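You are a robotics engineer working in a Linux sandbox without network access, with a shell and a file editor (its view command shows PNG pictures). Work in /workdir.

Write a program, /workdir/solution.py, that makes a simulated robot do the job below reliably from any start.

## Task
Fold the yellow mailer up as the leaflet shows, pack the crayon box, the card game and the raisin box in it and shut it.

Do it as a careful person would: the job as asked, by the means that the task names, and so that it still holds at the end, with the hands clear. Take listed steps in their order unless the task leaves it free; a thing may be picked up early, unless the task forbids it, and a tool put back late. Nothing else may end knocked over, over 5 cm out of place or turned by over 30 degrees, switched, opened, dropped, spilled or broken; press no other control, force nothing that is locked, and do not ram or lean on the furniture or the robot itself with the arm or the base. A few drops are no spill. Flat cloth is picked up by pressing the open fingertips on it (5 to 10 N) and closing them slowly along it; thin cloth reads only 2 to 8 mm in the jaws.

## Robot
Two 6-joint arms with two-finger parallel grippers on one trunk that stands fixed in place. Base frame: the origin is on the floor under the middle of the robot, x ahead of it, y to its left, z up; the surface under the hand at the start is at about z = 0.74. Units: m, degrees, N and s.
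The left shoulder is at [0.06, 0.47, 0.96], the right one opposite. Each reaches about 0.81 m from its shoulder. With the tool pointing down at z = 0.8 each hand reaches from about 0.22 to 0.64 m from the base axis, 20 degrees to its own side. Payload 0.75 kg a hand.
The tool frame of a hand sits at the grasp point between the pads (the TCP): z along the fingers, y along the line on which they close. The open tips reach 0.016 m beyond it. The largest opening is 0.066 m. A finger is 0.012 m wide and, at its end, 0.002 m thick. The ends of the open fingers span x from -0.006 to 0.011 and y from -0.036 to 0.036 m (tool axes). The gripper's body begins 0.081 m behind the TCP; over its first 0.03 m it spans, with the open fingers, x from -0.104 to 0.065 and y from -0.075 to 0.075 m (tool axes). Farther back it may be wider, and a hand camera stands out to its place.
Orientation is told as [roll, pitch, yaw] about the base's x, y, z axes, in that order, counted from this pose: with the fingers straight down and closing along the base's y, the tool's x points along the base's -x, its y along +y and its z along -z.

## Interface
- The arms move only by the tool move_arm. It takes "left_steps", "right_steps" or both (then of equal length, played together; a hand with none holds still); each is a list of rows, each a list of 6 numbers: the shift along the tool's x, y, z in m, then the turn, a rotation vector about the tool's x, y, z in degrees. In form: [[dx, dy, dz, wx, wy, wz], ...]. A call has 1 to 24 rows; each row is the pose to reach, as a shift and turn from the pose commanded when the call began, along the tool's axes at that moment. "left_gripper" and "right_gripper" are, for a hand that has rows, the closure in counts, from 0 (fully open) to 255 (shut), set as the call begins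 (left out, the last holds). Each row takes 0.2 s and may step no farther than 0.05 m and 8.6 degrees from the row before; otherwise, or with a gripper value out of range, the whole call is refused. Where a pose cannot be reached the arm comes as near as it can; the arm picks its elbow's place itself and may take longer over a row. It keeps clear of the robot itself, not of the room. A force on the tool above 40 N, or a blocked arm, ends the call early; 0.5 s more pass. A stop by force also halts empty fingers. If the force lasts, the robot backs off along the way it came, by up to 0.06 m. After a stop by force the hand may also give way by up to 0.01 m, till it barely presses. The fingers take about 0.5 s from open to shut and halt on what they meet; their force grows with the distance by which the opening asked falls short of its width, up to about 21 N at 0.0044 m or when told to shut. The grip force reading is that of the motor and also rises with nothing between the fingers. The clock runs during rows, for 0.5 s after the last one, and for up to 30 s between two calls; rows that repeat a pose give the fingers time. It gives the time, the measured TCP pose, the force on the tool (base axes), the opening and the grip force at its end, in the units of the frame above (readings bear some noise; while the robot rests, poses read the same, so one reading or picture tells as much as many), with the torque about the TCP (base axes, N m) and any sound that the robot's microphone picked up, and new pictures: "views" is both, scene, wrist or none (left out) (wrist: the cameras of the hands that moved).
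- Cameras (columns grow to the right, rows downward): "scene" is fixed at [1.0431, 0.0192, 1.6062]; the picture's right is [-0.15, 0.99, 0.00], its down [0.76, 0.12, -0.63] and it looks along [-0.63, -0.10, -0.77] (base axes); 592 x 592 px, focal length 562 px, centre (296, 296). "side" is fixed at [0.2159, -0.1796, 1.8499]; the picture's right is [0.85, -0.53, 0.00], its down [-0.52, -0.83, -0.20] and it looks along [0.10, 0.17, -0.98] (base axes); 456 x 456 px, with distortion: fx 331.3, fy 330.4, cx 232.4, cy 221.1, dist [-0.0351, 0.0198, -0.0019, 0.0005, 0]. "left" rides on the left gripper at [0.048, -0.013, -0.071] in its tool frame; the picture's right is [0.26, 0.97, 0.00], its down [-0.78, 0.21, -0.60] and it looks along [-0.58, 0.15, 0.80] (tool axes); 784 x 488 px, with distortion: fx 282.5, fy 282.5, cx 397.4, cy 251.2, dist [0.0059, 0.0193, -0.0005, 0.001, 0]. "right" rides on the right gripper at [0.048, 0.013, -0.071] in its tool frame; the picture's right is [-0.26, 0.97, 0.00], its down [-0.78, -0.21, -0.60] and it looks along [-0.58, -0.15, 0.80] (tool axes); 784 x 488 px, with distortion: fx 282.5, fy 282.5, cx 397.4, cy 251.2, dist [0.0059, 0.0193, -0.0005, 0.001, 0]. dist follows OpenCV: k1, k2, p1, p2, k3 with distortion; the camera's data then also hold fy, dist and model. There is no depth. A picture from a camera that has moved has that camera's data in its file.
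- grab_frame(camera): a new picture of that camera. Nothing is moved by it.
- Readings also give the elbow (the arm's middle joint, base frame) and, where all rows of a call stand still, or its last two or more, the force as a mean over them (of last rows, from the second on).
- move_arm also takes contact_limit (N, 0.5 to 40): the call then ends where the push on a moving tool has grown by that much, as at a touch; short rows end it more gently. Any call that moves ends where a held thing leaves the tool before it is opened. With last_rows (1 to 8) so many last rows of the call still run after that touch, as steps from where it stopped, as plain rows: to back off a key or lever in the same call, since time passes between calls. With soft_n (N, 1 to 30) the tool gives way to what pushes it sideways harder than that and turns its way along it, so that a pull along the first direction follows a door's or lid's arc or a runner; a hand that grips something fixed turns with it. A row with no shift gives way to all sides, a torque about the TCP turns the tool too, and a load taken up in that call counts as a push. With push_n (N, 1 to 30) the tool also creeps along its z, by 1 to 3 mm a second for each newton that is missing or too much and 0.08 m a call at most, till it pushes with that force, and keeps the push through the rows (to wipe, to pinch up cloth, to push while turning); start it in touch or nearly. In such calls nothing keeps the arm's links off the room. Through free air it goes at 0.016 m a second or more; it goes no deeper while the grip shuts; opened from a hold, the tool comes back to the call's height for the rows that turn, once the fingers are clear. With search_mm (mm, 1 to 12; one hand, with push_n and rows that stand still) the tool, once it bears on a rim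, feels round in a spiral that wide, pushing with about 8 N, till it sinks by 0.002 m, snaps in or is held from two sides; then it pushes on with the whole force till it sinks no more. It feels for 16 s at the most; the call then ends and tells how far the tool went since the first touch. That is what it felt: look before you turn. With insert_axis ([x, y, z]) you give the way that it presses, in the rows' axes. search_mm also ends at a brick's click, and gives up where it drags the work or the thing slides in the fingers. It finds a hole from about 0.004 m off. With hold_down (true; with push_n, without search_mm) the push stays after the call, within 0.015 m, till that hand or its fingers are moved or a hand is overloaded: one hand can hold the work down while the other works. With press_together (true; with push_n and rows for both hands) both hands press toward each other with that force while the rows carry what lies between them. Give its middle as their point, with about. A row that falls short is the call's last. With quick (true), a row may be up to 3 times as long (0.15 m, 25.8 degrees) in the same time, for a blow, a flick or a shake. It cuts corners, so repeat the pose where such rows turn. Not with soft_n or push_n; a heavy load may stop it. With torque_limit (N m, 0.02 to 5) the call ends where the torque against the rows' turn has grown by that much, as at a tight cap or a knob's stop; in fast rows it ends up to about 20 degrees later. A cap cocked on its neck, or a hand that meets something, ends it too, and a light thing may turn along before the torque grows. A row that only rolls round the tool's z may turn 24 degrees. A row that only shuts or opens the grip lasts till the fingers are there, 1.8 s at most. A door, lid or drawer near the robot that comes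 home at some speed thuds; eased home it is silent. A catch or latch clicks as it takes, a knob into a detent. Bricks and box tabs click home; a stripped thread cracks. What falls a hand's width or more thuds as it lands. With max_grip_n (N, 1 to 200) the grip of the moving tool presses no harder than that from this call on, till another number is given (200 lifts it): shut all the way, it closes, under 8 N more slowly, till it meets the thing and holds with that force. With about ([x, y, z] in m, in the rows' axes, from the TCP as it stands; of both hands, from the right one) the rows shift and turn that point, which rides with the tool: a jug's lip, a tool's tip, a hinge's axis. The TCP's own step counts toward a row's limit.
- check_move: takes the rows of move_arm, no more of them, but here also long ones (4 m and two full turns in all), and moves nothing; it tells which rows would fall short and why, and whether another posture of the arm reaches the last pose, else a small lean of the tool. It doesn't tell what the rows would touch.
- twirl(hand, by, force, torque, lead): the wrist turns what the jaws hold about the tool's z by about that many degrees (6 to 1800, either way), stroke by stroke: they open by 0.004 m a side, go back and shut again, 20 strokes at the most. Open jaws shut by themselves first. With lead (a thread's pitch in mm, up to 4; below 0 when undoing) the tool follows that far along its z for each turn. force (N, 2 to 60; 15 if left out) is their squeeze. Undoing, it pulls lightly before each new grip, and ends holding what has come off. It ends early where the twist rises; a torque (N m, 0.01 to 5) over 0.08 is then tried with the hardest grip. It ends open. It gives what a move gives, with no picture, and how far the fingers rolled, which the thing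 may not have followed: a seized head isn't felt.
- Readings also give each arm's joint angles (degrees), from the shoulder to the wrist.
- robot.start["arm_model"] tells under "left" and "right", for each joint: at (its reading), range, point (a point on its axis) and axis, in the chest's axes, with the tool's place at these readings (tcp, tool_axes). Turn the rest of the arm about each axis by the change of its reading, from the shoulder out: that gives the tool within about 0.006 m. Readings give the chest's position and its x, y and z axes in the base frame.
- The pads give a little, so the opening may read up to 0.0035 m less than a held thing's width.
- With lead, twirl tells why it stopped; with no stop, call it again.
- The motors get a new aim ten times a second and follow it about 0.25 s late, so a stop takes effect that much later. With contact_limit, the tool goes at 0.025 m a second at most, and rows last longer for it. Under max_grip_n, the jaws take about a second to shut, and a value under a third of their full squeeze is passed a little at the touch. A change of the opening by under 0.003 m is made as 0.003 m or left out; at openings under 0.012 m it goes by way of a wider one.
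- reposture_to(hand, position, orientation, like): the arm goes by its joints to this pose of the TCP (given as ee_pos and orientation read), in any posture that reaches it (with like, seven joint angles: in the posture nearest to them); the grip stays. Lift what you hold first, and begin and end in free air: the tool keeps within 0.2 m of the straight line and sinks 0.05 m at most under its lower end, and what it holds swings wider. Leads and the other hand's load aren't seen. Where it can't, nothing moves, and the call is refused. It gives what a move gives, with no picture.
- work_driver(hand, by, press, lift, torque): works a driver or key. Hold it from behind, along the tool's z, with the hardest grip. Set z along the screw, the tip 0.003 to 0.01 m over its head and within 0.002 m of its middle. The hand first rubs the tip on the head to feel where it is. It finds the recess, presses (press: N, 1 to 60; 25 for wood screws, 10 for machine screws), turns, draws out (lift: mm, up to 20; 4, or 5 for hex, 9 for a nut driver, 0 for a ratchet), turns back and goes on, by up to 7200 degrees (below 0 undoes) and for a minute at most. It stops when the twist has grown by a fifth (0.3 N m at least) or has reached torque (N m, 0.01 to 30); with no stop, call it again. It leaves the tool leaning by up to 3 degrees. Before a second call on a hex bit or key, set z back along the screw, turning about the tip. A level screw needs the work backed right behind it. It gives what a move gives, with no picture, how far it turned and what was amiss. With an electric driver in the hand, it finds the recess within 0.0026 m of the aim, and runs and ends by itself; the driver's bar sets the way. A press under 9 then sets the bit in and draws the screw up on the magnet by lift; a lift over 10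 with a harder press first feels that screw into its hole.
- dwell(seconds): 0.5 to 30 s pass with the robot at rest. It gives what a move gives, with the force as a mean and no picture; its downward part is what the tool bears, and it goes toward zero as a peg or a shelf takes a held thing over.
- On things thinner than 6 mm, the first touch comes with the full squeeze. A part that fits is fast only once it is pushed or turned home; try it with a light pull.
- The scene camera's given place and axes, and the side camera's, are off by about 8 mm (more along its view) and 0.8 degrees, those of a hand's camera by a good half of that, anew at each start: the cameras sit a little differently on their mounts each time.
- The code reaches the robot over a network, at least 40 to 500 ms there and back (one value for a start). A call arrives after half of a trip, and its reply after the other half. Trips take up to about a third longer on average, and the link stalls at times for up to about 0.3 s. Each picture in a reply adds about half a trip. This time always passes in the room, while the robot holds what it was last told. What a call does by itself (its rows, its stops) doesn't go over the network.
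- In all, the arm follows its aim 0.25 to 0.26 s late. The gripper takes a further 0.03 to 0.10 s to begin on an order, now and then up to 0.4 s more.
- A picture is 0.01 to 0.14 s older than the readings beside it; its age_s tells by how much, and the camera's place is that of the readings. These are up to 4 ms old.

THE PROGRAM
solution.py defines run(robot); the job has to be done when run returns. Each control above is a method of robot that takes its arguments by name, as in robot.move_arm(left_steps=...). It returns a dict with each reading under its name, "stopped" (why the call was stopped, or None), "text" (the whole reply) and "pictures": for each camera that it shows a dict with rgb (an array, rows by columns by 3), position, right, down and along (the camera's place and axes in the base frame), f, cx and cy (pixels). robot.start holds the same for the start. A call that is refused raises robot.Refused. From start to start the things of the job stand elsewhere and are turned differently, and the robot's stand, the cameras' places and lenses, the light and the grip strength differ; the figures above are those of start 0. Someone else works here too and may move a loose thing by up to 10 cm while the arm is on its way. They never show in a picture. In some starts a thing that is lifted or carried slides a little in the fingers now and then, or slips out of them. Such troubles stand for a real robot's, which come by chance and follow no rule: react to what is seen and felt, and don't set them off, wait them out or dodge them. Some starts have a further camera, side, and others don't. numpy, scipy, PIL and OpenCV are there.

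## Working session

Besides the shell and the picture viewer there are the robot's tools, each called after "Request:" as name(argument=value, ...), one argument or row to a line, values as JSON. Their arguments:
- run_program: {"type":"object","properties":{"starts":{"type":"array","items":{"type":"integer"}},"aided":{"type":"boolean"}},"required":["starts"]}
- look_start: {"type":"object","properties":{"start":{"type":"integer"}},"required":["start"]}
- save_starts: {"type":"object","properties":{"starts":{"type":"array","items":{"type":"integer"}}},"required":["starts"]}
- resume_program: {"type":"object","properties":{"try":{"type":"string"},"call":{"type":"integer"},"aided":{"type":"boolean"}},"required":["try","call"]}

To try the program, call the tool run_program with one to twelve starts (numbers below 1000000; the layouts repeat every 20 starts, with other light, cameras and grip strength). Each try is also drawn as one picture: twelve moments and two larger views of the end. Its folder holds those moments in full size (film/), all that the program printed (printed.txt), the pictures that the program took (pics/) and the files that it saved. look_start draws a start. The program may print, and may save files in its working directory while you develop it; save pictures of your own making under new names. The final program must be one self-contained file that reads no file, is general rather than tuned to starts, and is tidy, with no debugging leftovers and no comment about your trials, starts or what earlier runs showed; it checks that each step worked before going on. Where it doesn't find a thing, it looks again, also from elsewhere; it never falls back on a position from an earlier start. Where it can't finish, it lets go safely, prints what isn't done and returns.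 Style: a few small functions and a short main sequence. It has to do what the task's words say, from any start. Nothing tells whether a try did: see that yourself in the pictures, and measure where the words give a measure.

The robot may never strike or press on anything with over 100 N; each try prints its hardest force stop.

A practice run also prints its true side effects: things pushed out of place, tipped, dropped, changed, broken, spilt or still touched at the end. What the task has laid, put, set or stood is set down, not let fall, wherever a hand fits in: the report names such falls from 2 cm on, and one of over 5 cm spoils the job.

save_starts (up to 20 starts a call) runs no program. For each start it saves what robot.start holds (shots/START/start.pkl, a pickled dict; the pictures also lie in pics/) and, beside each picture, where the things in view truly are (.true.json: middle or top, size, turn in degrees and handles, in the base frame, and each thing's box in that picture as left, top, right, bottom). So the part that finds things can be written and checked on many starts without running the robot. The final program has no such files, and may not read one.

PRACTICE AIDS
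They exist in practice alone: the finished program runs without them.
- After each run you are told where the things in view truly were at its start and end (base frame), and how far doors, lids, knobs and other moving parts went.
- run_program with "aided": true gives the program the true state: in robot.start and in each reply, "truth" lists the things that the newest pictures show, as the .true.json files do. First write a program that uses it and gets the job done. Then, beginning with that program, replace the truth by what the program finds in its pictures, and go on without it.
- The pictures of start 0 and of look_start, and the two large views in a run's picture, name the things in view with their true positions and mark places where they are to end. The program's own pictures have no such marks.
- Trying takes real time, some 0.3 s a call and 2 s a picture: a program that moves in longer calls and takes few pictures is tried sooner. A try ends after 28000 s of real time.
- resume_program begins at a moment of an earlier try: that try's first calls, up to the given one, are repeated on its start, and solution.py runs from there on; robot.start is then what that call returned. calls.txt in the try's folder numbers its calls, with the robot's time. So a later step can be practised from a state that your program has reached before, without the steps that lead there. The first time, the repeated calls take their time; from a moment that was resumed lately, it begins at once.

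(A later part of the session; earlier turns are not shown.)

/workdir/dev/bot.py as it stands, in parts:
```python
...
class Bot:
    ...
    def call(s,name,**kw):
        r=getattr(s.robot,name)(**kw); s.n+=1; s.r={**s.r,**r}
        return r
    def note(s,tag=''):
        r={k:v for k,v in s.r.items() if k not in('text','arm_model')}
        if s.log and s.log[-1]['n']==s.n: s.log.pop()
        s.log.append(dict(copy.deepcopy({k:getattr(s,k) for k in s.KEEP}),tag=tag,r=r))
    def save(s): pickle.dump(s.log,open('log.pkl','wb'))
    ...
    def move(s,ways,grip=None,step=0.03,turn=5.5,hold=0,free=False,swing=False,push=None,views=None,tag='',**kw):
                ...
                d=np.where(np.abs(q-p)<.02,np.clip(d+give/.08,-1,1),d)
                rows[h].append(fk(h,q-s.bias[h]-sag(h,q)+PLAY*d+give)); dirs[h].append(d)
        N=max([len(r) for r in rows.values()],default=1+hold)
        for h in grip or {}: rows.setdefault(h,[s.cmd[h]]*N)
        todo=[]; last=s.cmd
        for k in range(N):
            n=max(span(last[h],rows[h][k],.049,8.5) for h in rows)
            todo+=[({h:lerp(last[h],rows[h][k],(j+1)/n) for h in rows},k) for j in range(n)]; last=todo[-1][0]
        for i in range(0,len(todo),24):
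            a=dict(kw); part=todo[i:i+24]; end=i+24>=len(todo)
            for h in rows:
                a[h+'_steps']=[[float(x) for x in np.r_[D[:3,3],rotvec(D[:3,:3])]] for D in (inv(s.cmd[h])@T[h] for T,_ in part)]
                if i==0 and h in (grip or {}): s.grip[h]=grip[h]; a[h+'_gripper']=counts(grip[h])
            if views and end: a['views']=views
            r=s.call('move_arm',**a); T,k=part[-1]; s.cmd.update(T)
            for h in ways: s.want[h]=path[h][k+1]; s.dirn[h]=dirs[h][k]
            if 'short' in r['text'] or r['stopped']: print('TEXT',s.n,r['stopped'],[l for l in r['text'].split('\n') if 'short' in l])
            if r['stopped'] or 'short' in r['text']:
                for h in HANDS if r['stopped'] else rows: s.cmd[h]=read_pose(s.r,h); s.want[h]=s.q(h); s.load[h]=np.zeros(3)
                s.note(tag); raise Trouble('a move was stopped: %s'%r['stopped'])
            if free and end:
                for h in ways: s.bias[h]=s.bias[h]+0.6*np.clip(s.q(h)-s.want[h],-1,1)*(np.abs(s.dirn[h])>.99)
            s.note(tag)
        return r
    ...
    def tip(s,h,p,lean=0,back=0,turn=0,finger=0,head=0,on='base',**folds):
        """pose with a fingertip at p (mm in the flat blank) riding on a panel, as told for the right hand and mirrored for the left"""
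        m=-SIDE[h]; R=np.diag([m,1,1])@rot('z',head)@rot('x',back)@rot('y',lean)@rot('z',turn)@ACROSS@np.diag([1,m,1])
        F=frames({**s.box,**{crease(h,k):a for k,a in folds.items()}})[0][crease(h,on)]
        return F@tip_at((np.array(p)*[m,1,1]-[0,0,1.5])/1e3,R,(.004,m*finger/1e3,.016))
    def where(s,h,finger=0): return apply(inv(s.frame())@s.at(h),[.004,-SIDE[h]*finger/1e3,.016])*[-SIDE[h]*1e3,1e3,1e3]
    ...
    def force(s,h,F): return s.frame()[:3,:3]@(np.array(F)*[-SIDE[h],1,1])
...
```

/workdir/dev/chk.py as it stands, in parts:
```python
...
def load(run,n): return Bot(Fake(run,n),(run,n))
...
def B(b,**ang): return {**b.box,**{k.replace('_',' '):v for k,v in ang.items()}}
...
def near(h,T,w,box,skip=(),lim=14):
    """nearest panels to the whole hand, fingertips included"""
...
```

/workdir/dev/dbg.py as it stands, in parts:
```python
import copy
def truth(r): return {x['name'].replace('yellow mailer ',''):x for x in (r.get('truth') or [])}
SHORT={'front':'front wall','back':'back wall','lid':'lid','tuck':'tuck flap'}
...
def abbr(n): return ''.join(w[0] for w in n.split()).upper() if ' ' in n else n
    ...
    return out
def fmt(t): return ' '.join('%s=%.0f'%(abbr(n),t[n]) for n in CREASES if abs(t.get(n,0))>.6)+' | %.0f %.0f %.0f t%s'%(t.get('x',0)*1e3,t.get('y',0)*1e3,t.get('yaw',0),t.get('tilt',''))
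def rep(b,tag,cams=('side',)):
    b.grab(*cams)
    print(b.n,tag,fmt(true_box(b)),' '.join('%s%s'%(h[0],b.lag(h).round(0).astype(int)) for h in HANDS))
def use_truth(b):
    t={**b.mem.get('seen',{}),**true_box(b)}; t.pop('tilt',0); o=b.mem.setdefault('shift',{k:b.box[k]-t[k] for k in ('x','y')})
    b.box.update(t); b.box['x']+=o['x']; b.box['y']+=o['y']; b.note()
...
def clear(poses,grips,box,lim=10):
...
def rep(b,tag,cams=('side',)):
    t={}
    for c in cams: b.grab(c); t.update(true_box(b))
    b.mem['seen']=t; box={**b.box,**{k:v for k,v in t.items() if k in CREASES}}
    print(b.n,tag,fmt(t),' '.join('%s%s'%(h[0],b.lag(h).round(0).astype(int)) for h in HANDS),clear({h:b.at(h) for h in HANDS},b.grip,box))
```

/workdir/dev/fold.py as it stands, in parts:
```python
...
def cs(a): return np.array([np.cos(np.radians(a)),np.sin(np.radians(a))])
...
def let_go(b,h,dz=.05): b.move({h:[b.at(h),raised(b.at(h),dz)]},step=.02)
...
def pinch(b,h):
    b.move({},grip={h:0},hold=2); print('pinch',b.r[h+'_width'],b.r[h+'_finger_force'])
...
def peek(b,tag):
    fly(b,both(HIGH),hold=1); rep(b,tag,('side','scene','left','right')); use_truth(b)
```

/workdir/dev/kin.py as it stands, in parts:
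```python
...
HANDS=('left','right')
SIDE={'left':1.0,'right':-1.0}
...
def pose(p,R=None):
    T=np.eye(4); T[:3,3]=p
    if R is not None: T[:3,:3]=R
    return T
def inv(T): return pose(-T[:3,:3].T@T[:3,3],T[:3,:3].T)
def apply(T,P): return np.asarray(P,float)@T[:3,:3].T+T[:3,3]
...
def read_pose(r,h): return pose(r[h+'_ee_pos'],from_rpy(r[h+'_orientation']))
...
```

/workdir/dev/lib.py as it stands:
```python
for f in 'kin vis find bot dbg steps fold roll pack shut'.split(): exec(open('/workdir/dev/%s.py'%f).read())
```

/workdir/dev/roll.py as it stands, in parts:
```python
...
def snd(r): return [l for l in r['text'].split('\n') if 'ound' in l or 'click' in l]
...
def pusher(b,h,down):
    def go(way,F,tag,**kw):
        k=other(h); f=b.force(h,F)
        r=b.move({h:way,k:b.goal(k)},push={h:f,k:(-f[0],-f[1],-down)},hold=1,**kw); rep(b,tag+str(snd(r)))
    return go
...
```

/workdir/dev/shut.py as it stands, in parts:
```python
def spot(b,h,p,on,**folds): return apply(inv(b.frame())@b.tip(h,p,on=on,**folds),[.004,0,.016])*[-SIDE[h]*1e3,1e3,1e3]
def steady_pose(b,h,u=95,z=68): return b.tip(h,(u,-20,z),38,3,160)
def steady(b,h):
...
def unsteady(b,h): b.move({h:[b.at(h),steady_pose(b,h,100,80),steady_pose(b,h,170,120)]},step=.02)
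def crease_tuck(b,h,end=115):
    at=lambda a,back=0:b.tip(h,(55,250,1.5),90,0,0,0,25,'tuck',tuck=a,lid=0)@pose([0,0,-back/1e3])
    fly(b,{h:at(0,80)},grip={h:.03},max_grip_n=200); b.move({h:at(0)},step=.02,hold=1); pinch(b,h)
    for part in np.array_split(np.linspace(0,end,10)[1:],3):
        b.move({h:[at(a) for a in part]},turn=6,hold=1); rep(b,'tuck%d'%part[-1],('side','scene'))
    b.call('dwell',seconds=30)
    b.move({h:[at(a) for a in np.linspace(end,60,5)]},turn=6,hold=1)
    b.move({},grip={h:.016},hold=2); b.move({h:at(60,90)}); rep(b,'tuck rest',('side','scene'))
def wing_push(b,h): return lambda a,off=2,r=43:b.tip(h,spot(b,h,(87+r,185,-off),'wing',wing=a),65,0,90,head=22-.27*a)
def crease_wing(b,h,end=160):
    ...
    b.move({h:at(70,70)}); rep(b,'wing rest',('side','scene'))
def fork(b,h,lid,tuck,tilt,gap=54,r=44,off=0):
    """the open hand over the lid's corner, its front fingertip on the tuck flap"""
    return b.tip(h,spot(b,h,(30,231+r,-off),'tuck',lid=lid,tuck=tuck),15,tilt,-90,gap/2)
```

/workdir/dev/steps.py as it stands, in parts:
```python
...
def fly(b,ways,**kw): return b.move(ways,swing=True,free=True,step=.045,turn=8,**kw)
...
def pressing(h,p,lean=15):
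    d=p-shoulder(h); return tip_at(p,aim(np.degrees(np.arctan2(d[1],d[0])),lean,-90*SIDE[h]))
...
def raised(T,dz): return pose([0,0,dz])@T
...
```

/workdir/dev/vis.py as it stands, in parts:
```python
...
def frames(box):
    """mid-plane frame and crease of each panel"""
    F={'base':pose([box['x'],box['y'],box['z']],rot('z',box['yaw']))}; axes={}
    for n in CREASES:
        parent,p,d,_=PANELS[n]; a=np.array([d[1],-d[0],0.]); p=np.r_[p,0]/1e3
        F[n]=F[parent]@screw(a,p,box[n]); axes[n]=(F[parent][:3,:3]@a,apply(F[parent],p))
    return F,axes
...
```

```bash
cd /workdir
cd dev; python3 - <<'EOF'
s=open('shut.py').read()
a=s.index('def steady_pose'); z=s.index('def crease_tuck')
s=s[:a]+'''def steady_pose(b,h,u=-32,z=44): return b.tip(h,(u,-57,z),25,0,-90)
def steady(b,h):
    """holds the tray by its front wall"""
    fly(b,{h:steady_pose(b,h,60,110)},grip={h:.024},max_grip_n=200); b.move({h:steady_pose(b,h,z=85)},free=True)
    b.move({h:steady_pose(b,h)},step=.015,hold=1); pinch(b,h)
    b.move({h:b.at(h)},hold=1,push={h:(0,0,-6)}); print('steady',b.where(h))
def unsteady(b,h):
    b.move({h:b.at(h)},grip={h:.02},hold=2); b.move({h:[steady_pose(b,h,z=85),raised(b.tip(h,(30,-100,85),25,0,-90),0),b.tip(h,(170,-100,110),25,0,-90)]})
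'''+s[z:]
a=s.index('def wing_push'); z=s.index('def fork')
s=s[:a]+'''def wing_push(b,h): return lambda a,off=2,r=44,give=8:b.tip(h,spot(b,h,(87+r,178,-off),'wing',wing=a,lid=give*cs(a)[0]),65,0,90,head=22-.27*a)
def crease_wing(b,h,end=160):
    at=wing_push(b,h); go=pusher(b,h,6)
    fly(b,{h:at(0,0,110,0)},grip={h:0}); b.move({h:[at(0,18,75,0),at(0,12,44,0)]},free=True)
    for part in np.array_split(np.linspace(0,end,13)[1:],6):
        go([at(a) for a in part],1.7*np.r_[cs(-90-part.mean()),0],'wing%d'%part[-1],step=.01)
    b.call('dwell',seconds=30)
    go([at(a,give=0) for a in np.linspace(end,70,7)],(0,0,0),'back',step=.008)
    b.move({h:at(70,70,44,0)}); rep(b,'wing rest',('side','scene'))
'''+s[z:]
open('shut.py','w').write(s)
EOF
cat > t.py <<'EOF'
exec(open('chk.py').read())
b=load('063_start16',451); h,k='right','left'; X=B(b,left_wing=95,tuck=60,right_wing=95)
for T in (steady_pose(b,k,60,110),steady_pose(b,k,z=85),steady_pose(b,k),b.tip(k,(30,-100,85),25,0,-90),b.tip(k,(170,-100,110),25,0,-90)): print(near(k,T,.024,X,lim=20))
for a in (0,60,90,120,160): print(a,near(h,wing_push(b,h)(a),0,B(b,tuck=60,right_wing=a,lid=8*cs(a)[0])),clear({h:wing_push(b,h)(a),k:steady_pose(b,k)},{h:0,k:0},X))
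EOF
python3 t.py
```

```text
[-52  22 103 -24  38  54] room 112 rail~tuck:6
[-59  37  82 -19  41  42] room 93 tips~front:19 rail~tuck:0
[-59  41  83 -21  36  45] room 70 tips~front:9
[-59  25 103 -23  32  47] room 70 
[-46   5 129 -33  32  69] room 81 
0 [19 41 89 68 77 51] room 138 tips~RW:1 
60 [ 24  31 111  87  60  42] room 158 tips~RW:-1 
90 [ 29  29 116  99  52  39] room 140 tips~RW:-0 
120 [ 34  28 117 112  45  36] room 135 tips~RW:-0 
160 [ 39  29 115 129  37  31] room 138 cam~tuck:14 tips~RW:-0 r.fing~RW:1 hands:8
```

```bash
cd /workdir/dev; python3 - <<'EOF'
s=open('shut.py').read()
a=s.index('def steady_pose'); z=s.index('def crease_tuck')
s=s[:a]+'''def front_way(b,h): return [b.tip(h,p,25,back,-90) for p,back in (((170,-85,110),10),((10,-75,90),15),((-15,-57,76),15),((-15,-57,60),10),((-15,-57,44),2))]
def steady(b,h):
    """holds the tray by its front wall"""
    way=front_way(b,h)
    fly(b,{h:way[0]},grip={h:.024},max_grip_n=200); b.move({h:way[1:3]},free=True)
    b.move({h:way[3:]},step=.012,hold=1); pinch(b,h)
    b.move({h:b.at(h)},hold=1,push={h:(0,0,-6)}); print('steady',b.where(h))
def unsteady(b,h):
    b.move({h:b.at(h)},grip={h:.024},hold=2); b.move({h:front_way(b,h)[-2::-1]},step=.02)
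'''+s[z:]
open('shut.py','w').write(s)
EOF
cat > e1.py <<'EOF'
def run(robot):
    b=Bot(robot,('063_start16',451)); h,k='right','left'
    try:
        steady(b,k); rep(b,'held'); crease_tuck(b,h); use_truth(b); crease_wing(b,h); use_truth(b)
        unsteady(b,k); rep(b,'free'); use_truth(b); steady(b,h); crease_wing(b,k); use_truth(b); unsteady(b,h); rep(b,'end',('side','scene')); use_truth(b)
    finally: b.save()
EOF
./mk e1.py; cat > t.py <<'EOF'
exec(open('chk.py').read())
b=load('063_start16',451); h,k='right','left'; X=B(b,left_wing=95,tuck=60,right_wing=95)
for T in front_way(b,k): print(near(k,T,.024,X,lim=20))
for a in (60,90,115): print(clear({h:b.tip(h,(55,250,1.5),90,0,0,0,25,'tuck',tuck=a,lid=0),k:front_way(b,k)[-1]},{h:0,k:0},B(b,tuck=a)))
EOF
python3 t.py
```

```text
[-49   3 132 -25  21  63] room 80 
[-64  26 102   5  23  25] room 58 
[-63  32  94   4  25  26] room 60 tips~front:10
[-61  34  92  -7  27  36] room 60 tips~front:9 rail~tuck:15
[-58  38  89 -21  32  47] room 67 tips~front:10 rail~LW:14
r.fing~tuck:2 l.fing~front:2
r.fing~tuck:1 l.fing~front:2 l.rail~tuck:1
r.fing~tuck:1 l.fing~front:2 l.rail~tuck:1
```

```bash
cd /workdir/dev; sed -i "s/b.move({h:\[at(a) for a in part\]},turn=6,hold=1); rep/b.move({h:[at(a) for a in part]},turn=6,hold=1,push={h:(0,0,-1)}); rep/" shut.py; sed -i "s/steady(b,k); rep(b,'held'); crease_tuck(b,h); use_truth(b); crease_wing/crease_tuck(b,h); use_truth(b); steady(b,k); rep(b,'held'); use_truth(b); crease_wing/" e1.py; ./mk e1.py
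```

```text
(no output)
```

Request:
resume_program(
  try="063_start16",
  call=451,
  aided=true,
)

```text
start 16: the program ran to its end; ended at 962 s after 77 calls; force stops 0; side effects: none; picture: runs/065_start16/film.png
truly, at the start (base frame, m): yellow mailer middle [0.35, 0.145, 0.741], turned 146.0 degrees; crayon box middle [0.357, 0.363, 0.748], turned -25.0 degrees; yellow mailer inside top [0.348, 0.142, 0.743], turned 146.0 degrees; card game middle [0.551, -0.341, 0.749], turned -67.0 degrees; raisin box middle [0.368, -0.368, 0.749], turned 21.0 degrees; yellow mailer front wall middle [0.4, 0.219, 0.741], turned to 0.0 degrees (shut 90.0, open 0.0); yellow mailer left lid wing middle [0.344, -0.064, 0.741], turned to 0.0 degrees (shut 90.0, open 0.0); yellow mailer right front ear middle [0.299, 0.284, 0.741], turned to -0.0 degrees (shut 90.0, open 0.0); yellow mailer right outer wall middle [0.241, 0.218, 0.741], turned to -0.0 degrees (shut 90.0, open 0.0); yellow mailer left front ear middle [0.499, 0.151, 0.741], turned to -0.0 degrees (shut 90.0, open 0.0); yellow mailer back wall middle [0.301, 0.071, 0.741], turned to -0.0 degrees (shut 90.0, open 0.0); yellow mailer tuck flap middle [0.206, -0.072, 0.741], turned to -0.0 degrees (shut 90.0, open 0.0); yellow mailer left outer wall middle [0.459, 0.072, 0.741], turned to -0.0 degrees (shut 90.0, open 0.0); yellow mailer right wall top middle [0.211, 0.238, 0.741], turned to -0.0 degrees (shut 90.0, open 0.0); yellow mailer lid middle [0.252, -0.002, 0.741], turned to -0.0 degrees (shut 90.0, open 0.0); yellow mailer right back ear middle [0.202, 0.139, 0.741], turned to 0.0 degrees (shut 90.0, open 0.0)
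truly, at the end (base frame, m): yellow mailer middle [0.384, -0.005, 0.741], turned -88.0 degrees; crayon box middle [0.383, 0.029, 0.751], turned -178.0 degrees; yellow mailer inside top [0.388, -0.005, 0.743], turned -88.0 degrees; card game middle [0.381, -0.037, 0.752], turned -178.0 degrees; raisin box middle [0.386, -0.032, 0.77], turned -178.0 degrees; yellow mailer left lid wing middle [0.416, 0.079, 0.863], turned to 99.8 degrees (shut 90.0, open 0.0); yellow mailer left wall top middle [0.38, 0.09, 0.807], turned to 81.6 degrees (shut 90.0, open 0.0); yellow mailer right wall top middle [0.387, -0.1, 0.807], turned to 80.5 degrees (shut 90.0, open 0.0); yellow mailer left outer wall middle [0.38, 0.093, 0.774], turned to 89.6 degrees (shut 90.0, open 0.0); yellow mailer left inner wall middle [0.38, 0.086, 0.776], turned to 97.7 degrees (shut 90.0, open 0.0); yellow mailer right outer wall middle [0.387, -0.103, 0.774], turned to 89.6 degrees (shut 90.0, open 0.0); yellow mailer right inner wall middle [0.387, -0.096, 0.776], turned to 98.7 degrees (shut 90.0, open 0.0); yellow mailer right lid wing middle [0.423, -0.087, 0.863], turned to 97.5 degrees (shut 90.0, open 0.0); yellow mailer right back ear middle [0.419, -0.099, 0.773], turned to 89.5 degrees (shut 90.0, open 0.0); yellow mailer lid middle [0.443, -0.003, 0.861], turned to -1.4 degrees (shut 90.0, open 0.0); yellow mailer front wall middle [0.327, -0.007, 0.774], turned to 88.9 degrees (shut 90.0, open 0.0)
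truly, parts that move: yellow mailer front wall turns from 90 (shut) to 0 (open) degrees: 0 at the start, 0 to 90.9 on the way, 88.9 at the end; yellow mailer left lid wing turns from 90 (shut) to 0 (open) degrees: 0 at the start, 0 to 166 on the way, 99.8 at the end; yellow mailer right front ear turns from 90 (shut) to 0 (open) degrees: -0 at the start, -0 to 89.5 on the way, 89.5 at the end; yellow mailer right outer wall turns from 90 (shut) to 0 (open) degrees: -0 at the start, -0 to 89.7 on the way, 89.6 at the end; yellow mailer left front ear turns from 90 (shut) to 0 (open) degrees: -0 at the start, -0 to -0 on the way, -0 at the end; yellow mailer back wall turns from 90 (shut) to 0 (open) degrees: -0 at the start, -0 to 91.2 on the way, 89.1 at the end; yellow mailer tuck flap turns from 90 (shut) to 0 (open) degrees: -0 at the start, -0.2 to 104.3 on the way, 54.5 at the end; yellow mailer left outer wall turns from 90 (shut) to 0 (open) degrees: -0 at the start, -0 to 89.6 on the way, 89.6 at the end
3 l[ 1 -1  0] r[ 1 -3 -1] l.rail~tuck:7
481 wing53[] front=91 back=91 lid=7 LT=82 LI=98 RFE=90 RBE=90 RW=49 RO=90 RT=80 RI=99 | 384 -4 -88 t3 l[ 0 -1  0] r[ 1 -3  0] l.rail~tuck:8
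483 wing80[] front=89 back=91 lid=2 LT=82 LI=98 RFE=90 RBE=90 RW=85 RO=90 RT=80 RI=99 | 384 -4 -88 t2 l[ 0 -1  0] r[-2 -1  2] 
485 wing106[] front=88 back=90 lid=-1 tuck=54 LI=98 RFE=90 RBE=90 RW=112 RO=90 RT=80 RI=99 | 384 -4 -88 t0 l[ 1 -1  0] r[-2 -1  2] l.fing~front:4
487 wing133[] front=88 back=90 lid=-3 tuck=54 LI=98 RFE=90 RBE=90 RW=136 RO=90 RT=80 RI=99 | 384 -4 -88 t0 l[ 1 -1  0] r[-1  1  1] l.fing~front:4
489 wing160[] front=88 back=89 lid=-4 tuck=54 LI=98 RFE=90 RBE=90 RW=162 RO=90 RT=80 RI=99 | 384 -4 -88 t0 l[ 1 -1  0] r[ 4  4 -1] l.fing~front:4 hands:23
492 back[] front=88 back=89 LO=90 LT=82 LI=98 RFE=90 RBE=90 RW=98 RO=90 RT=80 RI=99 | 384 -3 -88 t0 l[ 1 -1  0] r[ 1 -1 -2] l.fing~front:4
495 wing rest front=88 back=89 lid=-1 LO=90 LT=82 LI=98 RFE=90 RBE=90 RW=98 RO=90 RT=80 RI=99 | 384 -3 -88 t0 l[ 1 -1  0] r[ 2  0 -1] l.fing~front:4
498 free lid=-1 LBE=90 LO=90 LT=82 LI=98 RBE=90 RW=98 RO=90 RT=80 RI=99 | 384 -3 -88 t0 l[-1  2  2] r[ 2  0 -1] 
pinch 0.0017 33.0
steady [-14.3076 -56.498   43.4885]
508 wing26[] front=91 back=91 lid=7 LBE=90 LW=19 LO=90 LT=82 LI=98 RO=90 RT=80 RI=99 | 384 -4 -88 t3 l[ 1 -4 -1] r[ 1 -1 -1] r.fing~front:2 r.rail~tuck:9
510 wing53[] front=91 back=91 lid=7 LBE=90 LW=43 LO=90 LT=82 LI=98 RO=90 RT=80 RI=99 | 384 -4 -88 t3 l[ 1 -2  0] r[ 1 -1 -1] r.fing~front:2 r.rail~tuck:9
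512 wing80[] front=90 back=91 lid=3 LBE=90 LW=80 LO=90 LT=82 LI=98 RO=90 RT=80 RI=99 | 385 -4 -88 t2 l[-1  0  2] r[ 1 -1  0] r.fing~front:1
514 wing106[] front=88 back=90 lid=-1 tuck=54 LBE=90 LW=110 LO=90 LT=82 LI=98 RT=80 RI=99 | 385 -4 -88 t0 l[-1 -2  1] r[ 1 -1  0] r.fing~front:2
516 wing133[] front=88 back=89 lid=-3 tuck=54 LBE=90 LW=138 LO=90 LT=82 LI=98 RT=80 RI=99 | 384 -4 -88 t0 l[-1  1  1] r[ 1 -1  0] r.fing~front:1
518 wing160[] front=88 back=89 lid=-4 tuck=54 LBE=90 LW=166 LO=90 LT=82 LI=98 RT=80 RI=99 | 384 -5 -88 t0 l[3 3 1] r[ 1 -2  0] r.fing~front:1 hands:26
521 back[] front=88 back=89 lid=-1 LBE=90 LW=100 LO=90 LT=82 LI=98 RO=90 RT=80 RI=99 | 384 -5 -88 t0 l[ 0 -2 -1] r[ 2 -1  0] r.fing~front:1
524 wing rest front=88 back=89 lid=-1 LBE=90 LW=100 LO=90 LT=82 LI=98 RO=90 RT=80 RI=99 | 384 -5 -88 t0 l[ 1 -1 -1] r[ 2 -1  0] r.fing~front:1
528 end lid=-1 LBE=90 LW=100 LO=90 LT=82 LI=98 RBE=90 RW=98 RO=90 RT=80 RI=99 | 384 -5 -88 t0 l[ 1 -2 -1] r[-1  2  0]
```

```bash
cd /workdir; head -9 runs/065_start16/printed.txt | sed 's/[LR][FB]E=[-0-9]* //g; s/[LR][OTI]=[-0-9]* //g'
```

```text
pinch 0.0017 32.8
457 tuck38 back=90 lid=8 tuck=29 RW=-1 | 381 -2 -88 t0 l[0 0 0] r[-1 -4  0] r.fing~tuck:2
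460 tuck76 front=89 back=90 lid=8 tuck=67 RW=-1 | 384 -1 -87 t0 l[0 0 0] r[-1 -4  0] r.fing~tuck:3
463 tuck115 front=89 back=91 lid=9 tuck=104 RW=-1 | 387 -2 -86 t0 l[0 0 0] r[-1 -3 -1] r.fing~tuck:0
469 tuck rest lid=1 tuck=54 RW=-1 | 383 -4 -88 t0 l[0 0 0] r[1 0 1] 
pinch 0.002 33.0
steady [-15.7068 -57.1034  45.8539]
475 held front=89 back=91 RW=-1 | 384 -4 -88 t1 l[ 0 -1  0] r[ 1 -1  1] 
479 wing26[] front=91 back=91 lid=7 RW=23 | 384 -4 -88 t3 l[ 1 -1  0] r[ 1 -3 -1] l.rail~tuck:7
```

```bash
cd /workdir
cd dev; python3 - <<'EOF'
s=open('shut.py').read()
s=s[:s.index('def fork')]+'''def fork(b,h,lid,tuck,tilt,gap,off=0):
    """the open hand over the lid's corner, its front fingertip on the tuck flap"""
    return b.tip(h,spot(b,h,(10,272,-off),'tuck',lid=lid,tuck=tuck),15,tilt,-90,gap/2)
def shut_lid(b,h):
    def go(way,F,tag,**kw):
        r=b.move({h:way},push={h:b.force(h,F)},hold=1,**kw); rep(b,tag+str(snd(r)),('side','scene'))
    fly(b,{h:pose([0,.15*SIDE[h],.02])@fork(b,h,0,55,-5,60,25)},grip={h:.06}); b.move({h:fork(b,h,0,55,-5,60,25)},free=True)
    go([fork(b,h,0,55,-8,60),fork(b,h,7,68,-10,60)],(0,0,-2),'68',step=.008)
    go([fork(b,h,10,90,-12,60)],(0,0,-2.8),'90',step=.008)
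    go([fork(b,h,12,110,-15,60)],(0,0,-2.8),'110',step=.008)
    go([fork(b,h,12,110,-15,46)],(0,0,-2.8),'clamp',grip={h:.046},step=.003)
    for lid in (30,45,55,66): go([fork(b,h,lid-5,110,lid-32,46),fork(b,h,lid,110,lid-27,46)],(0,1,-2),'lid%d'%lid,step=.008)
    press=lambda lid,tilt:b.tip(h,spot(b,h,(10,196,0),'lid',lid=lid),15,tilt,-90,-23)
    go([press(68,15)],(0,-.5,-1.5),'off',step=.008)
    go([press(78,5)],(0,0,-3),'78',step=.008)
    go([press(90,-5)],(0,0,-6),'90',step=.006)
    go([press(90,-5)],(0,0,-10),'home')
    let_go(b,h,.08); rep(b,'end',('side','scene'))
'''
open('shut.py','w').write(s)
s=open('dbg.py').read()
s=s.replace("for n in CREASES if abs(t.get(n,0))>.6)","for n in CREASES if abs(t.get(n,0))>.6 and abbr(n) not in QUIET)").replace("import copy","import copy\nQUIET=[]")
open('dbg.py','w').write(s)
EOF
cat > e1.py <<'EOF'
def run(robot):
    b=Bot(robot,('065_start16',528)); QUIET.extend('LFE LBE RFE RBE LO LT LI RO RT RI'.split())
    try:
        shut_lid(b,'left'); b.call('dwell',seconds=10); peek(b,'final')
    finally: b.save()
EOF
./mk e1.py; cat > t.py <<'EOF'
exec(open('chk.py').read())
b=load('065_start16',528); h='left'
for l,t,k,g in ((0,55,-5,60),(12,110,-15,60),(12,110,-15,46),(45,110,18,46),(66,110,39,46)):
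    T=fork(b,h,l,t,k,g); print(near(h,T,g/1e3,B(b,lid=l,tuck=t)),[(apply(inv(frames(B(b,lid=l))[0]['lid'])@T,[.004,s*g/2e3,.016])*1e3).round() for s in (1,-1)])
press=lambda lid,tilt:b.tip(h,spot(b,h,(10,196,0),'lid',lid=lid),15,tilt,-90,-23)
for l,t,k in ((68,103,15),(78,99,5),(90,90,-5)): print(near(h,press(l,k),.046,B(b,lid=l,tuck=t)))
EOF
python3 t.py
```

```text
[-46  53  26 -14  93  40] room 262 tips~tuck:-1 [array([-10., 252., -27.]), array([-10., 256.,  33.])]
[-45  54  37 -21  88  41] room 222 tips~lid:13 tips~tuck:-0 [array([-10., 192., -15.]), array([-10., 218.,  39.])]
[-46  52  40 -21  87  41] room 222 tips~lid:0 tips~tuck:-0 [array([-10., 198.,  -2.]), array([-10., 218.,  39.])]
[-60  32  83  12  44  23] room 123 tips~lid:0 tips~tuck:-0 [array([-10., 198.,  -2.]), array([-10., 218.,  39.])]
[-69  34  95  58  35 -20] room 58 tips~front:8 tips~lid:0 tips~tuck:-0 [array([-10., 198.,  -2.]), array([-10., 218.,  39.])]
[-61  33  85   9  41  24] room 100 tips~lid:-0 tips~tuck:5
[-57  36  81  -5  48  34] room 110 tips~front:13 tips~lid:-1 tips~tuck:9
[-54  41  75 -15  56  41] room 121 tips~front:7 tips~lid:-1 tips~tuck:10
```

Request:
resume_program(
  try="065_start16",
  call=528,
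  aided=true,
)

```text
start 16: the program crashed; ended at 968 s after 2 calls; force stops 0; side effects: none; picture: runs/066_start16/film.png
truly, at the start (base frame, m): yellow mailer middle [0.35, 0.145, 0.741], turned 146.0 degrees; crayon box middle [0.357, 0.363, 0.748], turned -25.0 degrees; yellow mailer inside top [0.348, 0.142, 0.743], turned 146.0 degrees; card game middle [0.551, -0.341, 0.749], turned -67.0 degrees; raisin box middle [0.368, -0.368, 0.749], turned 21.0 degrees; yellow mailer front wall middle [0.4, 0.219, 0.741], turned to 0.0 degrees (shut 90.0, open 0.0); yellow mailer left lid wing middle [0.344, -0.064, 0.741], turned to 0.0 degrees (shut 90.0, open 0.0); yellow mailer right front ear middle [0.299, 0.284, 0.741], turned to -0.0 degrees (shut 90.0, open 0.0); yellow mailer right outer wall middle [0.241, 0.218, 0.741], turned to -0.0 degrees (shut 90.0, open 0.0); yellow mailer left front ear middle [0.499, 0.151, 0.741], turned to -0.0 degrees (shut 90.0, open 0.0); yellow mailer back wall middle [0.301, 0.071, 0.741], turned to -0.0 degrees (shut 90.0, open 0.0); yellow mailer tuck flap middle [0.206, -0.072, 0.741], turned to -0.0 degrees (shut 90.0, open 0.0); yellow mailer left outer wall middle [0.459, 0.072, 0.741], turned to -0.0 degrees (shut 90.0, open 0.0); yellow mailer right wall top middle [0.211, 0.238, 0.741], turned to -0.0 degrees (shut 90.0, open 0.0); yellow mailer lid middle [0.252, -0.002, 0.741], turned to -0.0 degrees (shut 90.0, open 0.0); yellow mailer right back ear middle [0.202, 0.139, 0.741], turned to 0.0 degrees (shut 90.0, open 0.0)
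truly, at the end (base frame, m): yellow mailer middle [0.384, -0.005, 0.741], turned -88.0 degrees; crayon box middle [0.383, 0.029, 0.751], turned -178.0 degrees; yellow mailer inside top [0.388, -0.005, 0.743], turned -88.0 degrees; card game middle [0.381, -0.037, 0.752], turned -178.0 degrees; raisin box middle [0.386, -0.032, 0.77], turned -178.0 degrees; yellow mailer right wall top middle [0.387, -0.1, 0.807], turned to 80.5 degrees (shut 90.0, open 0.0); yellow mailer right front ear middle [0.355, -0.101, 0.773], turned to 89.5 degrees (shut 90.0, open 0.0); yellow mailer right outer wall middle [0.387, -0.103, 0.774], turned to 89.6 degrees (shut 90.0, open 0.0); yellow mailer right inner wall middle [0.387, -0.096, 0.776], turned to 98.7 degrees (shut 90.0, open 0.0); yellow mailer right lid wing middle [0.423, -0.087, 0.863], turned to 97.5 degrees (shut 90.0, open 0.0); yellow mailer left lid wing middle [0.416, 0.079, 0.863], turned to 99.8 degrees (shut 90.0, open 0.0); yellow mailer right back ear middle [0.419, -0.099, 0.773], turned to 89.5 degrees (shut 90.0, open 0.0); yellow mailer tuck flap middle [0.423, -0.003, 0.934], turned to 54.5 degrees (shut 90.0, open 0.0); yellow mailer front wall middle [0.327, -0.007, 0.774], turned to 88.9 degrees (shut 90.0, open 0.0); yellow mailer lid middle [0.443, -0.003, 0.861], turned to -1.4 degrees (shut 90.0, open 0.0); yellow mailer left wall top middle [0.38, 0.09, 0.807], turned to 81.6 degrees (shut 90.0, open 0.0)
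truly, parts that move: yellow mailer front wall turns from 90 (shut) to 0 (open) degrees: 0 at the start, 0 to 90.9 on the way, 88.9 at the end; yellow mailer left lid wing turns from 90 (shut) to 0 (open) degrees: 0 at the start, 0 to 166 on the way, 99.8 at the end; yellow mailer right front ear turns from 90 (shut) to 0 (open) degrees: -0 at the start, -0 to 89.5 on the way, 89.5 at the end; yellow mailer right outer wall turns from 90 (shut) to 0 (open) degrees: -0 at the start, -0 to 89.7 on the way, 89.6 at the end; yellow mailer left front ear turns from 90 (shut) to 0 (open) degrees: -0 at the start, -0 to -0 on the way, -0 at the end; yellow mailer back wall turns from 90 (shut) to 0 (open) degrees: -0 at the start, -0 to 91.2 on the way, 89.1 at the end; yellow mailer tuck flap turns from 90 (shut) to 0 (open) degrees: -0 at the start, -0.2 to 104.3 on the way, 54.5 at the end; yellow mailer left outer wall turns from 90 (shut) to 0 (open) degrees: -0 at the start, -0 to 89.6 on the way, 89.6 at the end
Traceback (most recent call last):
  File "solution.py", line 614, in run
    shut_lid(b,'left'); b.call('dwell',seconds=10); peek(b,'final')
    ~~~~~~~~^^^^^^^^^^
  File "solution.py", line 599, in shut_lid
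    fly(b,{h:pose([0,.15*SIDE[h],.02])@fork(b,h,0,55,-5,60,25)},grip={h:.06}); b.move({h:fork(b,h,0,55,-5,60,25)},free=True)
                                                                               ~~~~~~^^^^^^^^^^^^^^^^^^^^^^^^^^^^^^^^^^^^^^^
  File "solution.py", line 258, in move
    for h in ways: path[h]+=list(s.leg(h,path[h][-1],to[h],np.arange(1,n+1)/n,swing))
                                 ~~~~~^^^^^^^^^^^^^^^^^^^^^^^^^^^^^^^^^^^^^^^^^^^^^^
  File "solution.py", line 250, in leg
    for k in t: q=s.solve(h,lerp(A,T,k),q); out.append(q)
                  ~~~~~~~^^^^^^^^^^^^^^^^^
  File "solution.py", line 245, in solve
    if q is None or np.any(q-off<LIM[:,0]+2) or np.any(q-off>LIM[:,1]-2): raise Trouble('the %s hand cannot reach %s %s'%(h,T[:3,3],q))
                                                                          ^^^^^^^^^^^^^^^^^^^^^^^^^^^^^^^^^^^^^^^^^^^^^^^^^^^^^^^^^^^^^
<run_path>.Trouble: the left hand cannot reach [0.4562 0.007  0.9748] None
```

```bash
cd /workdir/dev; python3 - <<'EOF'
s=open('shut.py').read()
s=s.replace("lid=lid,tuck=tuck),15,tilt,-90,gap/2)","lid=lid,tuck=tuck),28,tilt,-90,gap/2)@pose([.009,0,0])").replace("lid=lid),15,tilt,-90,-23)","lid=lid),28,tilt,-90,-23)@pose([.009,0,0])")
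s=s.replace("fork(b,h,0,55,-5,60,25)","fork(b,h,0,55,5,60,18)").replace("fork(b,h,0,55,-8,60),fork(b,h,7,68,-10,60)","fork(b,h,0,55,2,60),fork(b,h,7,68,-3,60)").replace("fork(b,h,10,90,-12,60)","fork(b,h,10,90,-9,60)")
open('shut.py','w').write(s)
EOF
./mk e1.py; sed -i 's/(0,55,-5,60)/(0,55,2,60)/' t.py; python3 t.py | head -5
```

```text
[-44  34  64 -20  61  51] room 253 tips~tuck:-1 [array([-18., 255., -27.]), array([-18., 252.,  33.])]
[-42  42  63 -32  68  53] room 216 tips~lid:10 tips~tuck:-0 [array([-18., 188., -13.]), array([-18., 215.,  41.])]
[-42  41  65 -32  67  53] room 216 tips~lid:-0 tips~tuck:-0 [array([-18., 194.,  -0.]), array([-18., 215.,  41.])]
[-56  27  97  -3  23  39] room 116 tips~lid:-0 tips~tuck:-0 [array([-18., 194.,  -0.]), array([-18., 215.,  41.])]
[-65  29 108  92  19 -51] room 59 tips~front:7 tips~lid:-0 tips~tuck:-0 [array([-18., 194.,  -0.]), array([-18., 215.,  41.])]
```

Request:
resume_program(
  try="065_start16",
  call=528,
  aided=true,
)

```text
start 16: the program crashed; ended at 987 s after 24 calls; force stops 0; side effects: parcel lid is still touched; parcel flap is still touched; parcel front is still touched; picture: runs/067_start16/film.png
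truly, at the start (base frame, m): yellow mailer middle [0.35, 0.145, 0.741], turned 146.0 degrees; crayon box middle [0.357, 0.363, 0.748], turned -25.0 degrees; yellow mailer inside top [0.348, 0.142, 0.743], turned 146.0 degrees; card game middle [0.551, -0.341, 0.749], turned -67.0 degrees; raisin box middle [0.368, -0.368, 0.749], turned 21.0 degrees; yellow mailer front wall middle [0.4, 0.219, 0.741], turned to 0.0 degrees (shut 90.0, open 0.0); yellow mailer left lid wing middle [0.344, -0.064, 0.741], turned to 0.0 degrees (shut 90.0, open 0.0); yellow mailer right front ear middle [0.299, 0.284, 0.741], turned to -0.0 degrees (shut 90.0, open 0.0); yellow mailer right outer wall middle [0.241, 0.218, 0.741], turned to -0.0 degrees (shut 90.0, open 0.0); yellow mailer left front ear middle [0.499, 0.151, 0.741], turned to -0.0 degrees (shut 90.0, open 0.0); yellow mailer back wall middle [0.301, 0.071, 0.741], turned to -0.0 degrees (shut 90.0, open 0.0); yellow mailer tuck flap middle [0.206, -0.072, 0.741], turned to -0.0 degrees (shut 90.0, open 0.0); yellow mailer left outer wall middle [0.459, 0.072, 0.741], turned to -0.0 degrees (shut 90.0, open 0.0); yellow mailer right wall top middle [0.211, 0.238, 0.741], turned to -0.0 degrees (shut 90.0, open 0.0); yellow mailer lid middle [0.252, -0.002, 0.741], turned to -0.0 degrees (shut 90.0, open 0.0); yellow mailer right back ear middle [0.202, 0.139, 0.741], turned to 0.0 degrees (shut 90.0, open 0.0)
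truly, at the end (base frame, m): yellow mailer middle [0.396, -0.003, 0.741], turned -89.0 degrees; crayon box middle [0.392, 0.031, 0.751], turned -179.0 degrees; yellow mailer inside top [0.4, -0.003, 0.743], turned -89.0 degrees; card game middle [0.39, -0.036, 0.752], turned -179.0 degrees; raisin box middle [0.395, -0.031, 0.77], turned -179.0 degrees; yellow mailer tuck flap middle [0.347, -0.005, 0.816], turned to 107.4 degrees (shut 90.0, open 0.0); yellow mailer lid middle [0.4, -0.003, 0.826], turned to 68.3 degrees (shut 90.0, open 0.0); yellow mailer front wall middle [0.339, -0.005, 0.774], turned to 89.6 degrees (shut 90.0, open 0.0); yellow mailer left lid wing middle [0.389, 0.079, 0.804], turned to 99.7 degrees (shut 90.0, open 0.0); yellow mailer left wall top middle [0.393, 0.092, 0.807], turned to 81.6 degrees (shut 90.0, open 0.0); yellow mailer left inner wall middle [0.394, 0.088, 0.776], turned to 97.7 degrees (shut 90.0, open 0.0); yellow mailer left outer wall middle [0.393, 0.095, 0.774], turned to 89.6 degrees (shut 90.0, open 0.0); yellow mailer right lid wing middle [0.393, -0.087, 0.803], turned to 97.5 degrees (shut 90.0, open 0.0); yellow mailer back wall middle [0.452, -0.002, 0.774], turned to 91.2 degrees (shut 90.0, open 0.0); yellow mailer right wall top middle [0.398, -0.099, 0.807], turned to 80.6 degrees (shut 90.0, open 0.0); yellow mailer right front ear middle [0.367, -0.099, 0.773], turned to 89.5 degrees (shut 90.0, open 0.0)
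truly, parts that move: yellow mailer front wall turns from 90 (shut) to 0 (open) degrees: 0 at the start, 0 to 89.6 on the way, 89.6 at the end; yellow mailer left lid wing turns from 90 (shut) to 0 (open) degrees: 0 at the start, 0 to 99.8 on the way, 99.7 at the end; yellow mailer right front ear turns from 90 (shut) to 0 (open) degrees: -0 at the start, -0 to 89.5 on the way, 89.5 at the end; yellow mailer right outer wall turns from 90 (shut) to 0 (open) degrees: -0 at the start, -0 to 89.7 on the way, 89.6 at the end; yellow mailer left front ear turns from 90 (shut) to 0 (open) degrees: -0 at the start, -0 to -0 on the way, -0 at the end; yellow mailer back wall turns from 90 (shut) to 0 (open) degrees: -0 at the start, -0 to 91.2 on the way, 91.2 at the end; yellow mailer tuck flap turns from 90 (shut) to 0 (open) degrees: -0 at the start, -0 to 115.1 on the way, 107.4 at the end; yellow mailer left outer wall turns from 90 (shut) to 0 (open) degrees: -0 at the start, -0 to 89.6 on the way, 89.6 at the end
533 68[] back=91 lid=8 tuck=81 LW=100 RW=98 | 384 -5 -88 t0 l[ 2 -1 -3] r[0 2 0] 
536 90[] back=91 lid=13 tuck=100 LW=100 RW=98 | 384 -5 -88 t0 l[ 2 -1 -1] r[0 2 0] 
539 110[] back=91 lid=18 tuck=115 LW=100 RW=98 | 384 -5 -88 t0 l[ 2 -3  1] r[0 1 0] 
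542 clamp[] front=89 back=91 lid=19 tuck=115 LW=100 RW=98 | 391 -5 -89 t0 l[ 2 -1 -2] r[0 1 0] 
545 lid30[] front=90 back=91 lid=33 tuck=112 LW=100 RW=98 | 396 -5 -89 t0 l[3 6 1] r[0 1 0] 
548 lid45[] front=90 back=91 lid=47 tuck=111 LW=100 RW=98 | 395 -4 -89 t0 l[4 6 1] r[0 1 0] 
551 lid55[] front=90 back=91 lid=58 tuck=109 LW=100 RW=98 | 396 -4 -89 t0 l[5 4 0] r[0 1 0] 
TEXT 552 stopped in row 5 (left hand): the held thing left the tool; the commanded pose is now the measured one []
Traceback (most recent call last):
  File "solution.py", line 614, in run
    shut_lid(b,'left'); b.call('dwell',seconds=10); peek(b,'final')
    ~~~~~~~~^^^^^^^^^^
  File "solution.py", line 604, in shut_lid
    for lid in (30,45,55,66): go([fork(b,h,lid-5,110,lid-32,46),fork(b,h,lid,110,lid-27,46)],(0,1,-2),'lid%d'%lid,step=.008)
                              ~~^^^^^^^^^^^^^^^^^^^^^^^^^^^^^^^^^^^^^^^^^^^^^^^^^^^^^^^^^^^^^^^^^^^^^^^^^^^^^^^^^^^^^^^^^^^^
  File "solution.py", line 598, in go
    r=b.move({h:way},push={h:b.force(h,F)},hold=1,**kw); rep(b,tag+str(snd(r)),('side','scene'))
  File "solution.py", line 286, in move
    s.note(tag); raise Trouble('a move was stopped: %s'%r['stopped'])
                 ^^^^^^^^^^^^^^^^^^^^^^^^^^^^^^^^^^^^^^^^^^^^^^^^^^^^
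<run_path>.Trouble: a move was stopped: stopped in row 5 (left hand): the held thing left the tool; the commanded pose is now the measured one
```

```bash
cd /workdir/dev; cat > e1.py <<'EOF'
def run(robot):
    b=Bot(robot,('067_start16',552)); QUIET.extend('LFE LBE RFE RBE LO LT LI RO RT RI'.split()); h='left'
    def go(way,F,tag,**kw):
        r=b.move({h:way},push={h:b.force(h,F)},hold=1,**kw); rep(b,tag+str(snd(r)),('side','scene'))
    try:
        b.move({},grip={h:.06},hold=2); b.move({h:b.at(h)@pose([0,0,-.05])},step=.006); rep(b,'let go',('side','scene')); use_truth(b)
        press=lambda lid,tilt:b.tip(h,spot(b,h,(0,212,0),'lid',lid=lid),10,tilt,-90)
        go([press(55,10)],(0,0,0),'above',grip={h:0})
        go([press(68,8),press(78,5)],(0,0,-3),'78',step=.008)
        go([press(90,0)],(0,0,-6),'90',step=.006)
        go([press(90,0)],(0,0,-12),'home')
        let_go(b,h,.08); rep(b,'end',('side','scene'))
        b.call('dwell',seconds=10); peek(b,'final')
    finally: b.save()
EOF
./mk e1.py
```

```text
(no output)
```

Request:
resume_program(
  try="067_start16",
  call=552,
  aided=true,
)

```text
start 16: the program crashed; ended at 998 s after 11 calls; force stops 0; side effects: parcel flap is still touched; picture: runs/068_start16/film.png
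truly, at the start (base frame, m): yellow mailer middle [0.35, 0.145, 0.741], turned 146.0 degrees; crayon box middle [0.357, 0.363, 0.748], turned -25.0 degrees; yellow mailer inside top [0.348, 0.142, 0.743], turned 146.0 degrees; card game middle [0.551, -0.341, 0.749], turned -67.0 degrees; raisin box middle [0.368, -0.368, 0.749], turned 21.0 degrees; yellow mailer front wall middle [0.4, 0.219, 0.741], turned to 0.0 degrees (shut 90.0, open 0.0); yellow mailer left lid wing middle [0.344, -0.064, 0.741], turned to 0.0 degrees (shut 90.0, open 0.0); yellow mailer right front ear middle [0.299, 0.284, 0.741], turned to -0.0 degrees (shut 90.0, open 0.0); yellow mailer right outer wall middle [0.241, 0.218, 0.741], turned to -0.0 degrees (shut 90.0, open 0.0); yellow mailer left front ear middle [0.499, 0.151, 0.741], turned to -0.0 degrees (shut 90.0, open 0.0); yellow mailer back wall middle [0.301, 0.071, 0.741], turned to -0.0 degrees (shut 90.0, open 0.0); yellow mailer tuck flap middle [0.206, -0.072, 0.741], turned to -0.0 degrees (shut 90.0, open 0.0); yellow mailer left outer wall middle [0.459, 0.072, 0.741], turned to -0.0 degrees (shut 90.0, open 0.0); yellow mailer right wall top middle [0.211, 0.238, 0.741], turned to -0.0 degrees (shut 90.0, open 0.0); yellow mailer lid middle [0.252, -0.002, 0.741], turned to -0.0 degrees (shut 90.0, open 0.0); yellow mailer right back ear middle [0.202, 0.139, 0.741], turned to 0.0 degrees (shut 90.0, open 0.0)
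truly, at the end (base frame, m): yellow mailer middle [0.473, -0.041, 0.741], turned -91.0 degrees; crayon box middle [0.467, -0.005, 0.751], turned 179.0 degrees; yellow mailer inside top [0.477, -0.041, 0.743], turned -91.0 degrees; card game middle [0.461, -0.072, 0.752], turned 180.0 degrees; raisin box middle [0.464, -0.068, 0.77], turned 180.0 degrees; yellow mailer tuck flap middle [0.39, -0.04, 0.809], turned to 6.3 degrees (shut 90.0, open 0.0); yellow mailer front wall middle [0.417, -0.04, 0.774], turned to 90.8 degrees (shut 90.0, open 0.0); yellow mailer lid middle [0.474, -0.041, 0.809], turned to 86.5 degrees (shut 90.0, open 0.0); yellow mailer left wall top middle [0.474, 0.055, 0.807], turned to 81.8 degrees (shut 90.0, open 0.0); yellow mailer left lid wing middle [0.474, 0.042, 0.785], turned to 99.5 degrees (shut 90.0, open 0.0); yellow mailer left inner wall middle [0.474, 0.051, 0.775], turned to 97.5 degrees (shut 90.0, open 0.0); yellow mailer left outer wall middle [0.474, 0.058, 0.774], turned to 89.6 degrees (shut 90.0, open 0.0); yellow mailer right front ear middle [0.442, -0.135, 0.772], turned to 89.5 degrees (shut 90.0, open 0.0); yellow mailer right lid wing middle [0.472, -0.125, 0.785], turned to 97.3 degrees (shut 90.0, open 0.0); yellow mailer right wall top middle [0.473, -0.136, 0.807], turned to 80.7 degrees (shut 90.0, open 0.0); yellow mailer back wall middle [0.529, -0.041, 0.774], turned to 90.9 degrees (shut 90.0, open 0.0)
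truly, parts that move: yellow mailer front wall turns from 90 (shut) to 0 (open) degrees: 0 at the start, 0 to 90.9 on the way, 90.8 at the end; yellow mailer left lid wing turns from 90 (shut) to 0 (open) degrees: 0 at the start, 0 to 99.8 on the way, 99.5 at the end; yellow mailer right front ear turns from 90 (shut) to 0 (open) degrees: -0 at the start, -0 to 89.5 on the way, 89.5 at the end; yellow mailer right outer wall turns from 90 (shut) to 0 (open) degrees: -0 at the start, -0 to 89.7 on the way, 89.6 at the end; yellow mailer left front ear turns from 90 (shut) to 0 (open) degrees: -0 at the start, -0 to -0 on the way, -0 at the end; yellow mailer back wall turns from 90 (shut) to 0 (open) degrees: -0 at the start, -0 to 91.2 on the way, 90.9 at the end; yellow mailer tuck flap turns from 90 (shut) to 0 (open) degrees: -0 at the start, -66.7 to 115.1 on the way, 6.3 at the end; yellow mailer left outer wall turns from 90 (shut) to 0 (open) degrees: -0 at the start, -0 to 89.6 on the way, 89.6 at the end
556 let go front=89 lid=41 tuck=69 LW=100 RW=97 | 397 0 -89 t0 l[0 2 6] r[0 0 0] 
559 above[] front=90 back=91 lid=82 tuck=-67 LW=100 RW=97 | 457 -37 -87 t0 l[ 1  5 12] r[0 0 0] 
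562 78[] front=91 back=90 lid=90 tuck=-36 LW=100 RW=97 | 462 -42 -87 t0 l[-5 -3 13] r[0 1 0] 
TEXT 563 stopped in row 4 (left hand): the held thing left the tool; the commanded pose is now the measured one []
Traceback (most recent call last):
  File "solution.py", line 620, in run
    go([press(90,0)],(0,0,-6),'90',step=.006)
    ~~^^^^^^^^^^^^^^^^^^^^^^^^^^^^^^^^^^^^^^^
  File "solution.py", line 614, in go
    r=b.move({h:way},push={h:b.force(h,F)},hold=1,**kw); rep(b,tag+str(snd(r)),('side','scene'))
  File "solution.py", line 286, in move
    s.note(tag); raise Trouble('a move was stopped: %s'%r['stopped'])
                 ^^^^^^^^^^^^^^^^^^^^^^^^^^^^^^^^^^^^^^^^^^^^^^^^^^^^
<run_path>.Trouble: a move was stopped: stopped in row 4 (left hand): the held thing left the tool; the commanded pose is now the measured one
```

```bash
cd /workdir
cd dev; python3 - <<'EOF'
s=open('bot.py').read()
s=s.replace("""        for i in range(0,len(todo),24):
            a=dict(kw)""","""        i=-24
        while i+24<len(todo):
            i+=24; a=dict(kw)""")
s=s.replace("""            if r['stopped'] or 'short' in r['text']:
""","""            if 'left the tool' in (r['stopped'] or ''):
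                for h in HANDS: s.cmd[h]=read_pose(s.r,h)
                i+=min(int(r['stopped'].split()[3]),len(part))-25; grip=None; s.note(tag); continue
            if r['stopped'] or 'short' in r['text']:
""")
open('bot.py','w').write(s)
s=open('shut.py').read()
a=s.index("    go([fork(b,h,12,110,-15,46)]")
s=s[:a]+'''    go([fork(b,h,12,110,-15,46)],(0,0,-2.8),'clamp',grip={h:.046},step=.01); use_truth(b)
    for lid in (30,45,55,61): go([fork(b,h,lid,110,lid-27,46)],(0,.3,-1.5),'lid%d'%lid,step=.008); use_truth(b)
    press=lambda lid,tilt:b.tip(h,spot(b,h,(10,196,0),'lid',lid=lid),28,tilt,-90,-23)@pose([.009,0,0])
    go([press(66,15)],(0,-.5,-1.5),'off',step=.008)
    go([press(78,5)],(0,0,-3),'78',step=.008)
    go([press(90,-5)],(0,0,-6),'90',step=.006)
    go([press(90,-5)],(0,0,-12),'home')
    let_go(b,h,.08); rep(b,'end',('side','scene'))
'''
open('shut.py','w').write(s)
EOF
cat > e1.py <<'EOF'
def run(robot):
    b=Bot(robot,('065_start16',528)); QUIET.extend('LFE LBE RFE RBE LO LT LI RO RT RI'.split())
    try:
        shut_lid(b,'left'); b.call('dwell',seconds=10); peek(b,'final')
    finally: b.save()
EOF
./mk e1.py
```

```text
(no output)
```

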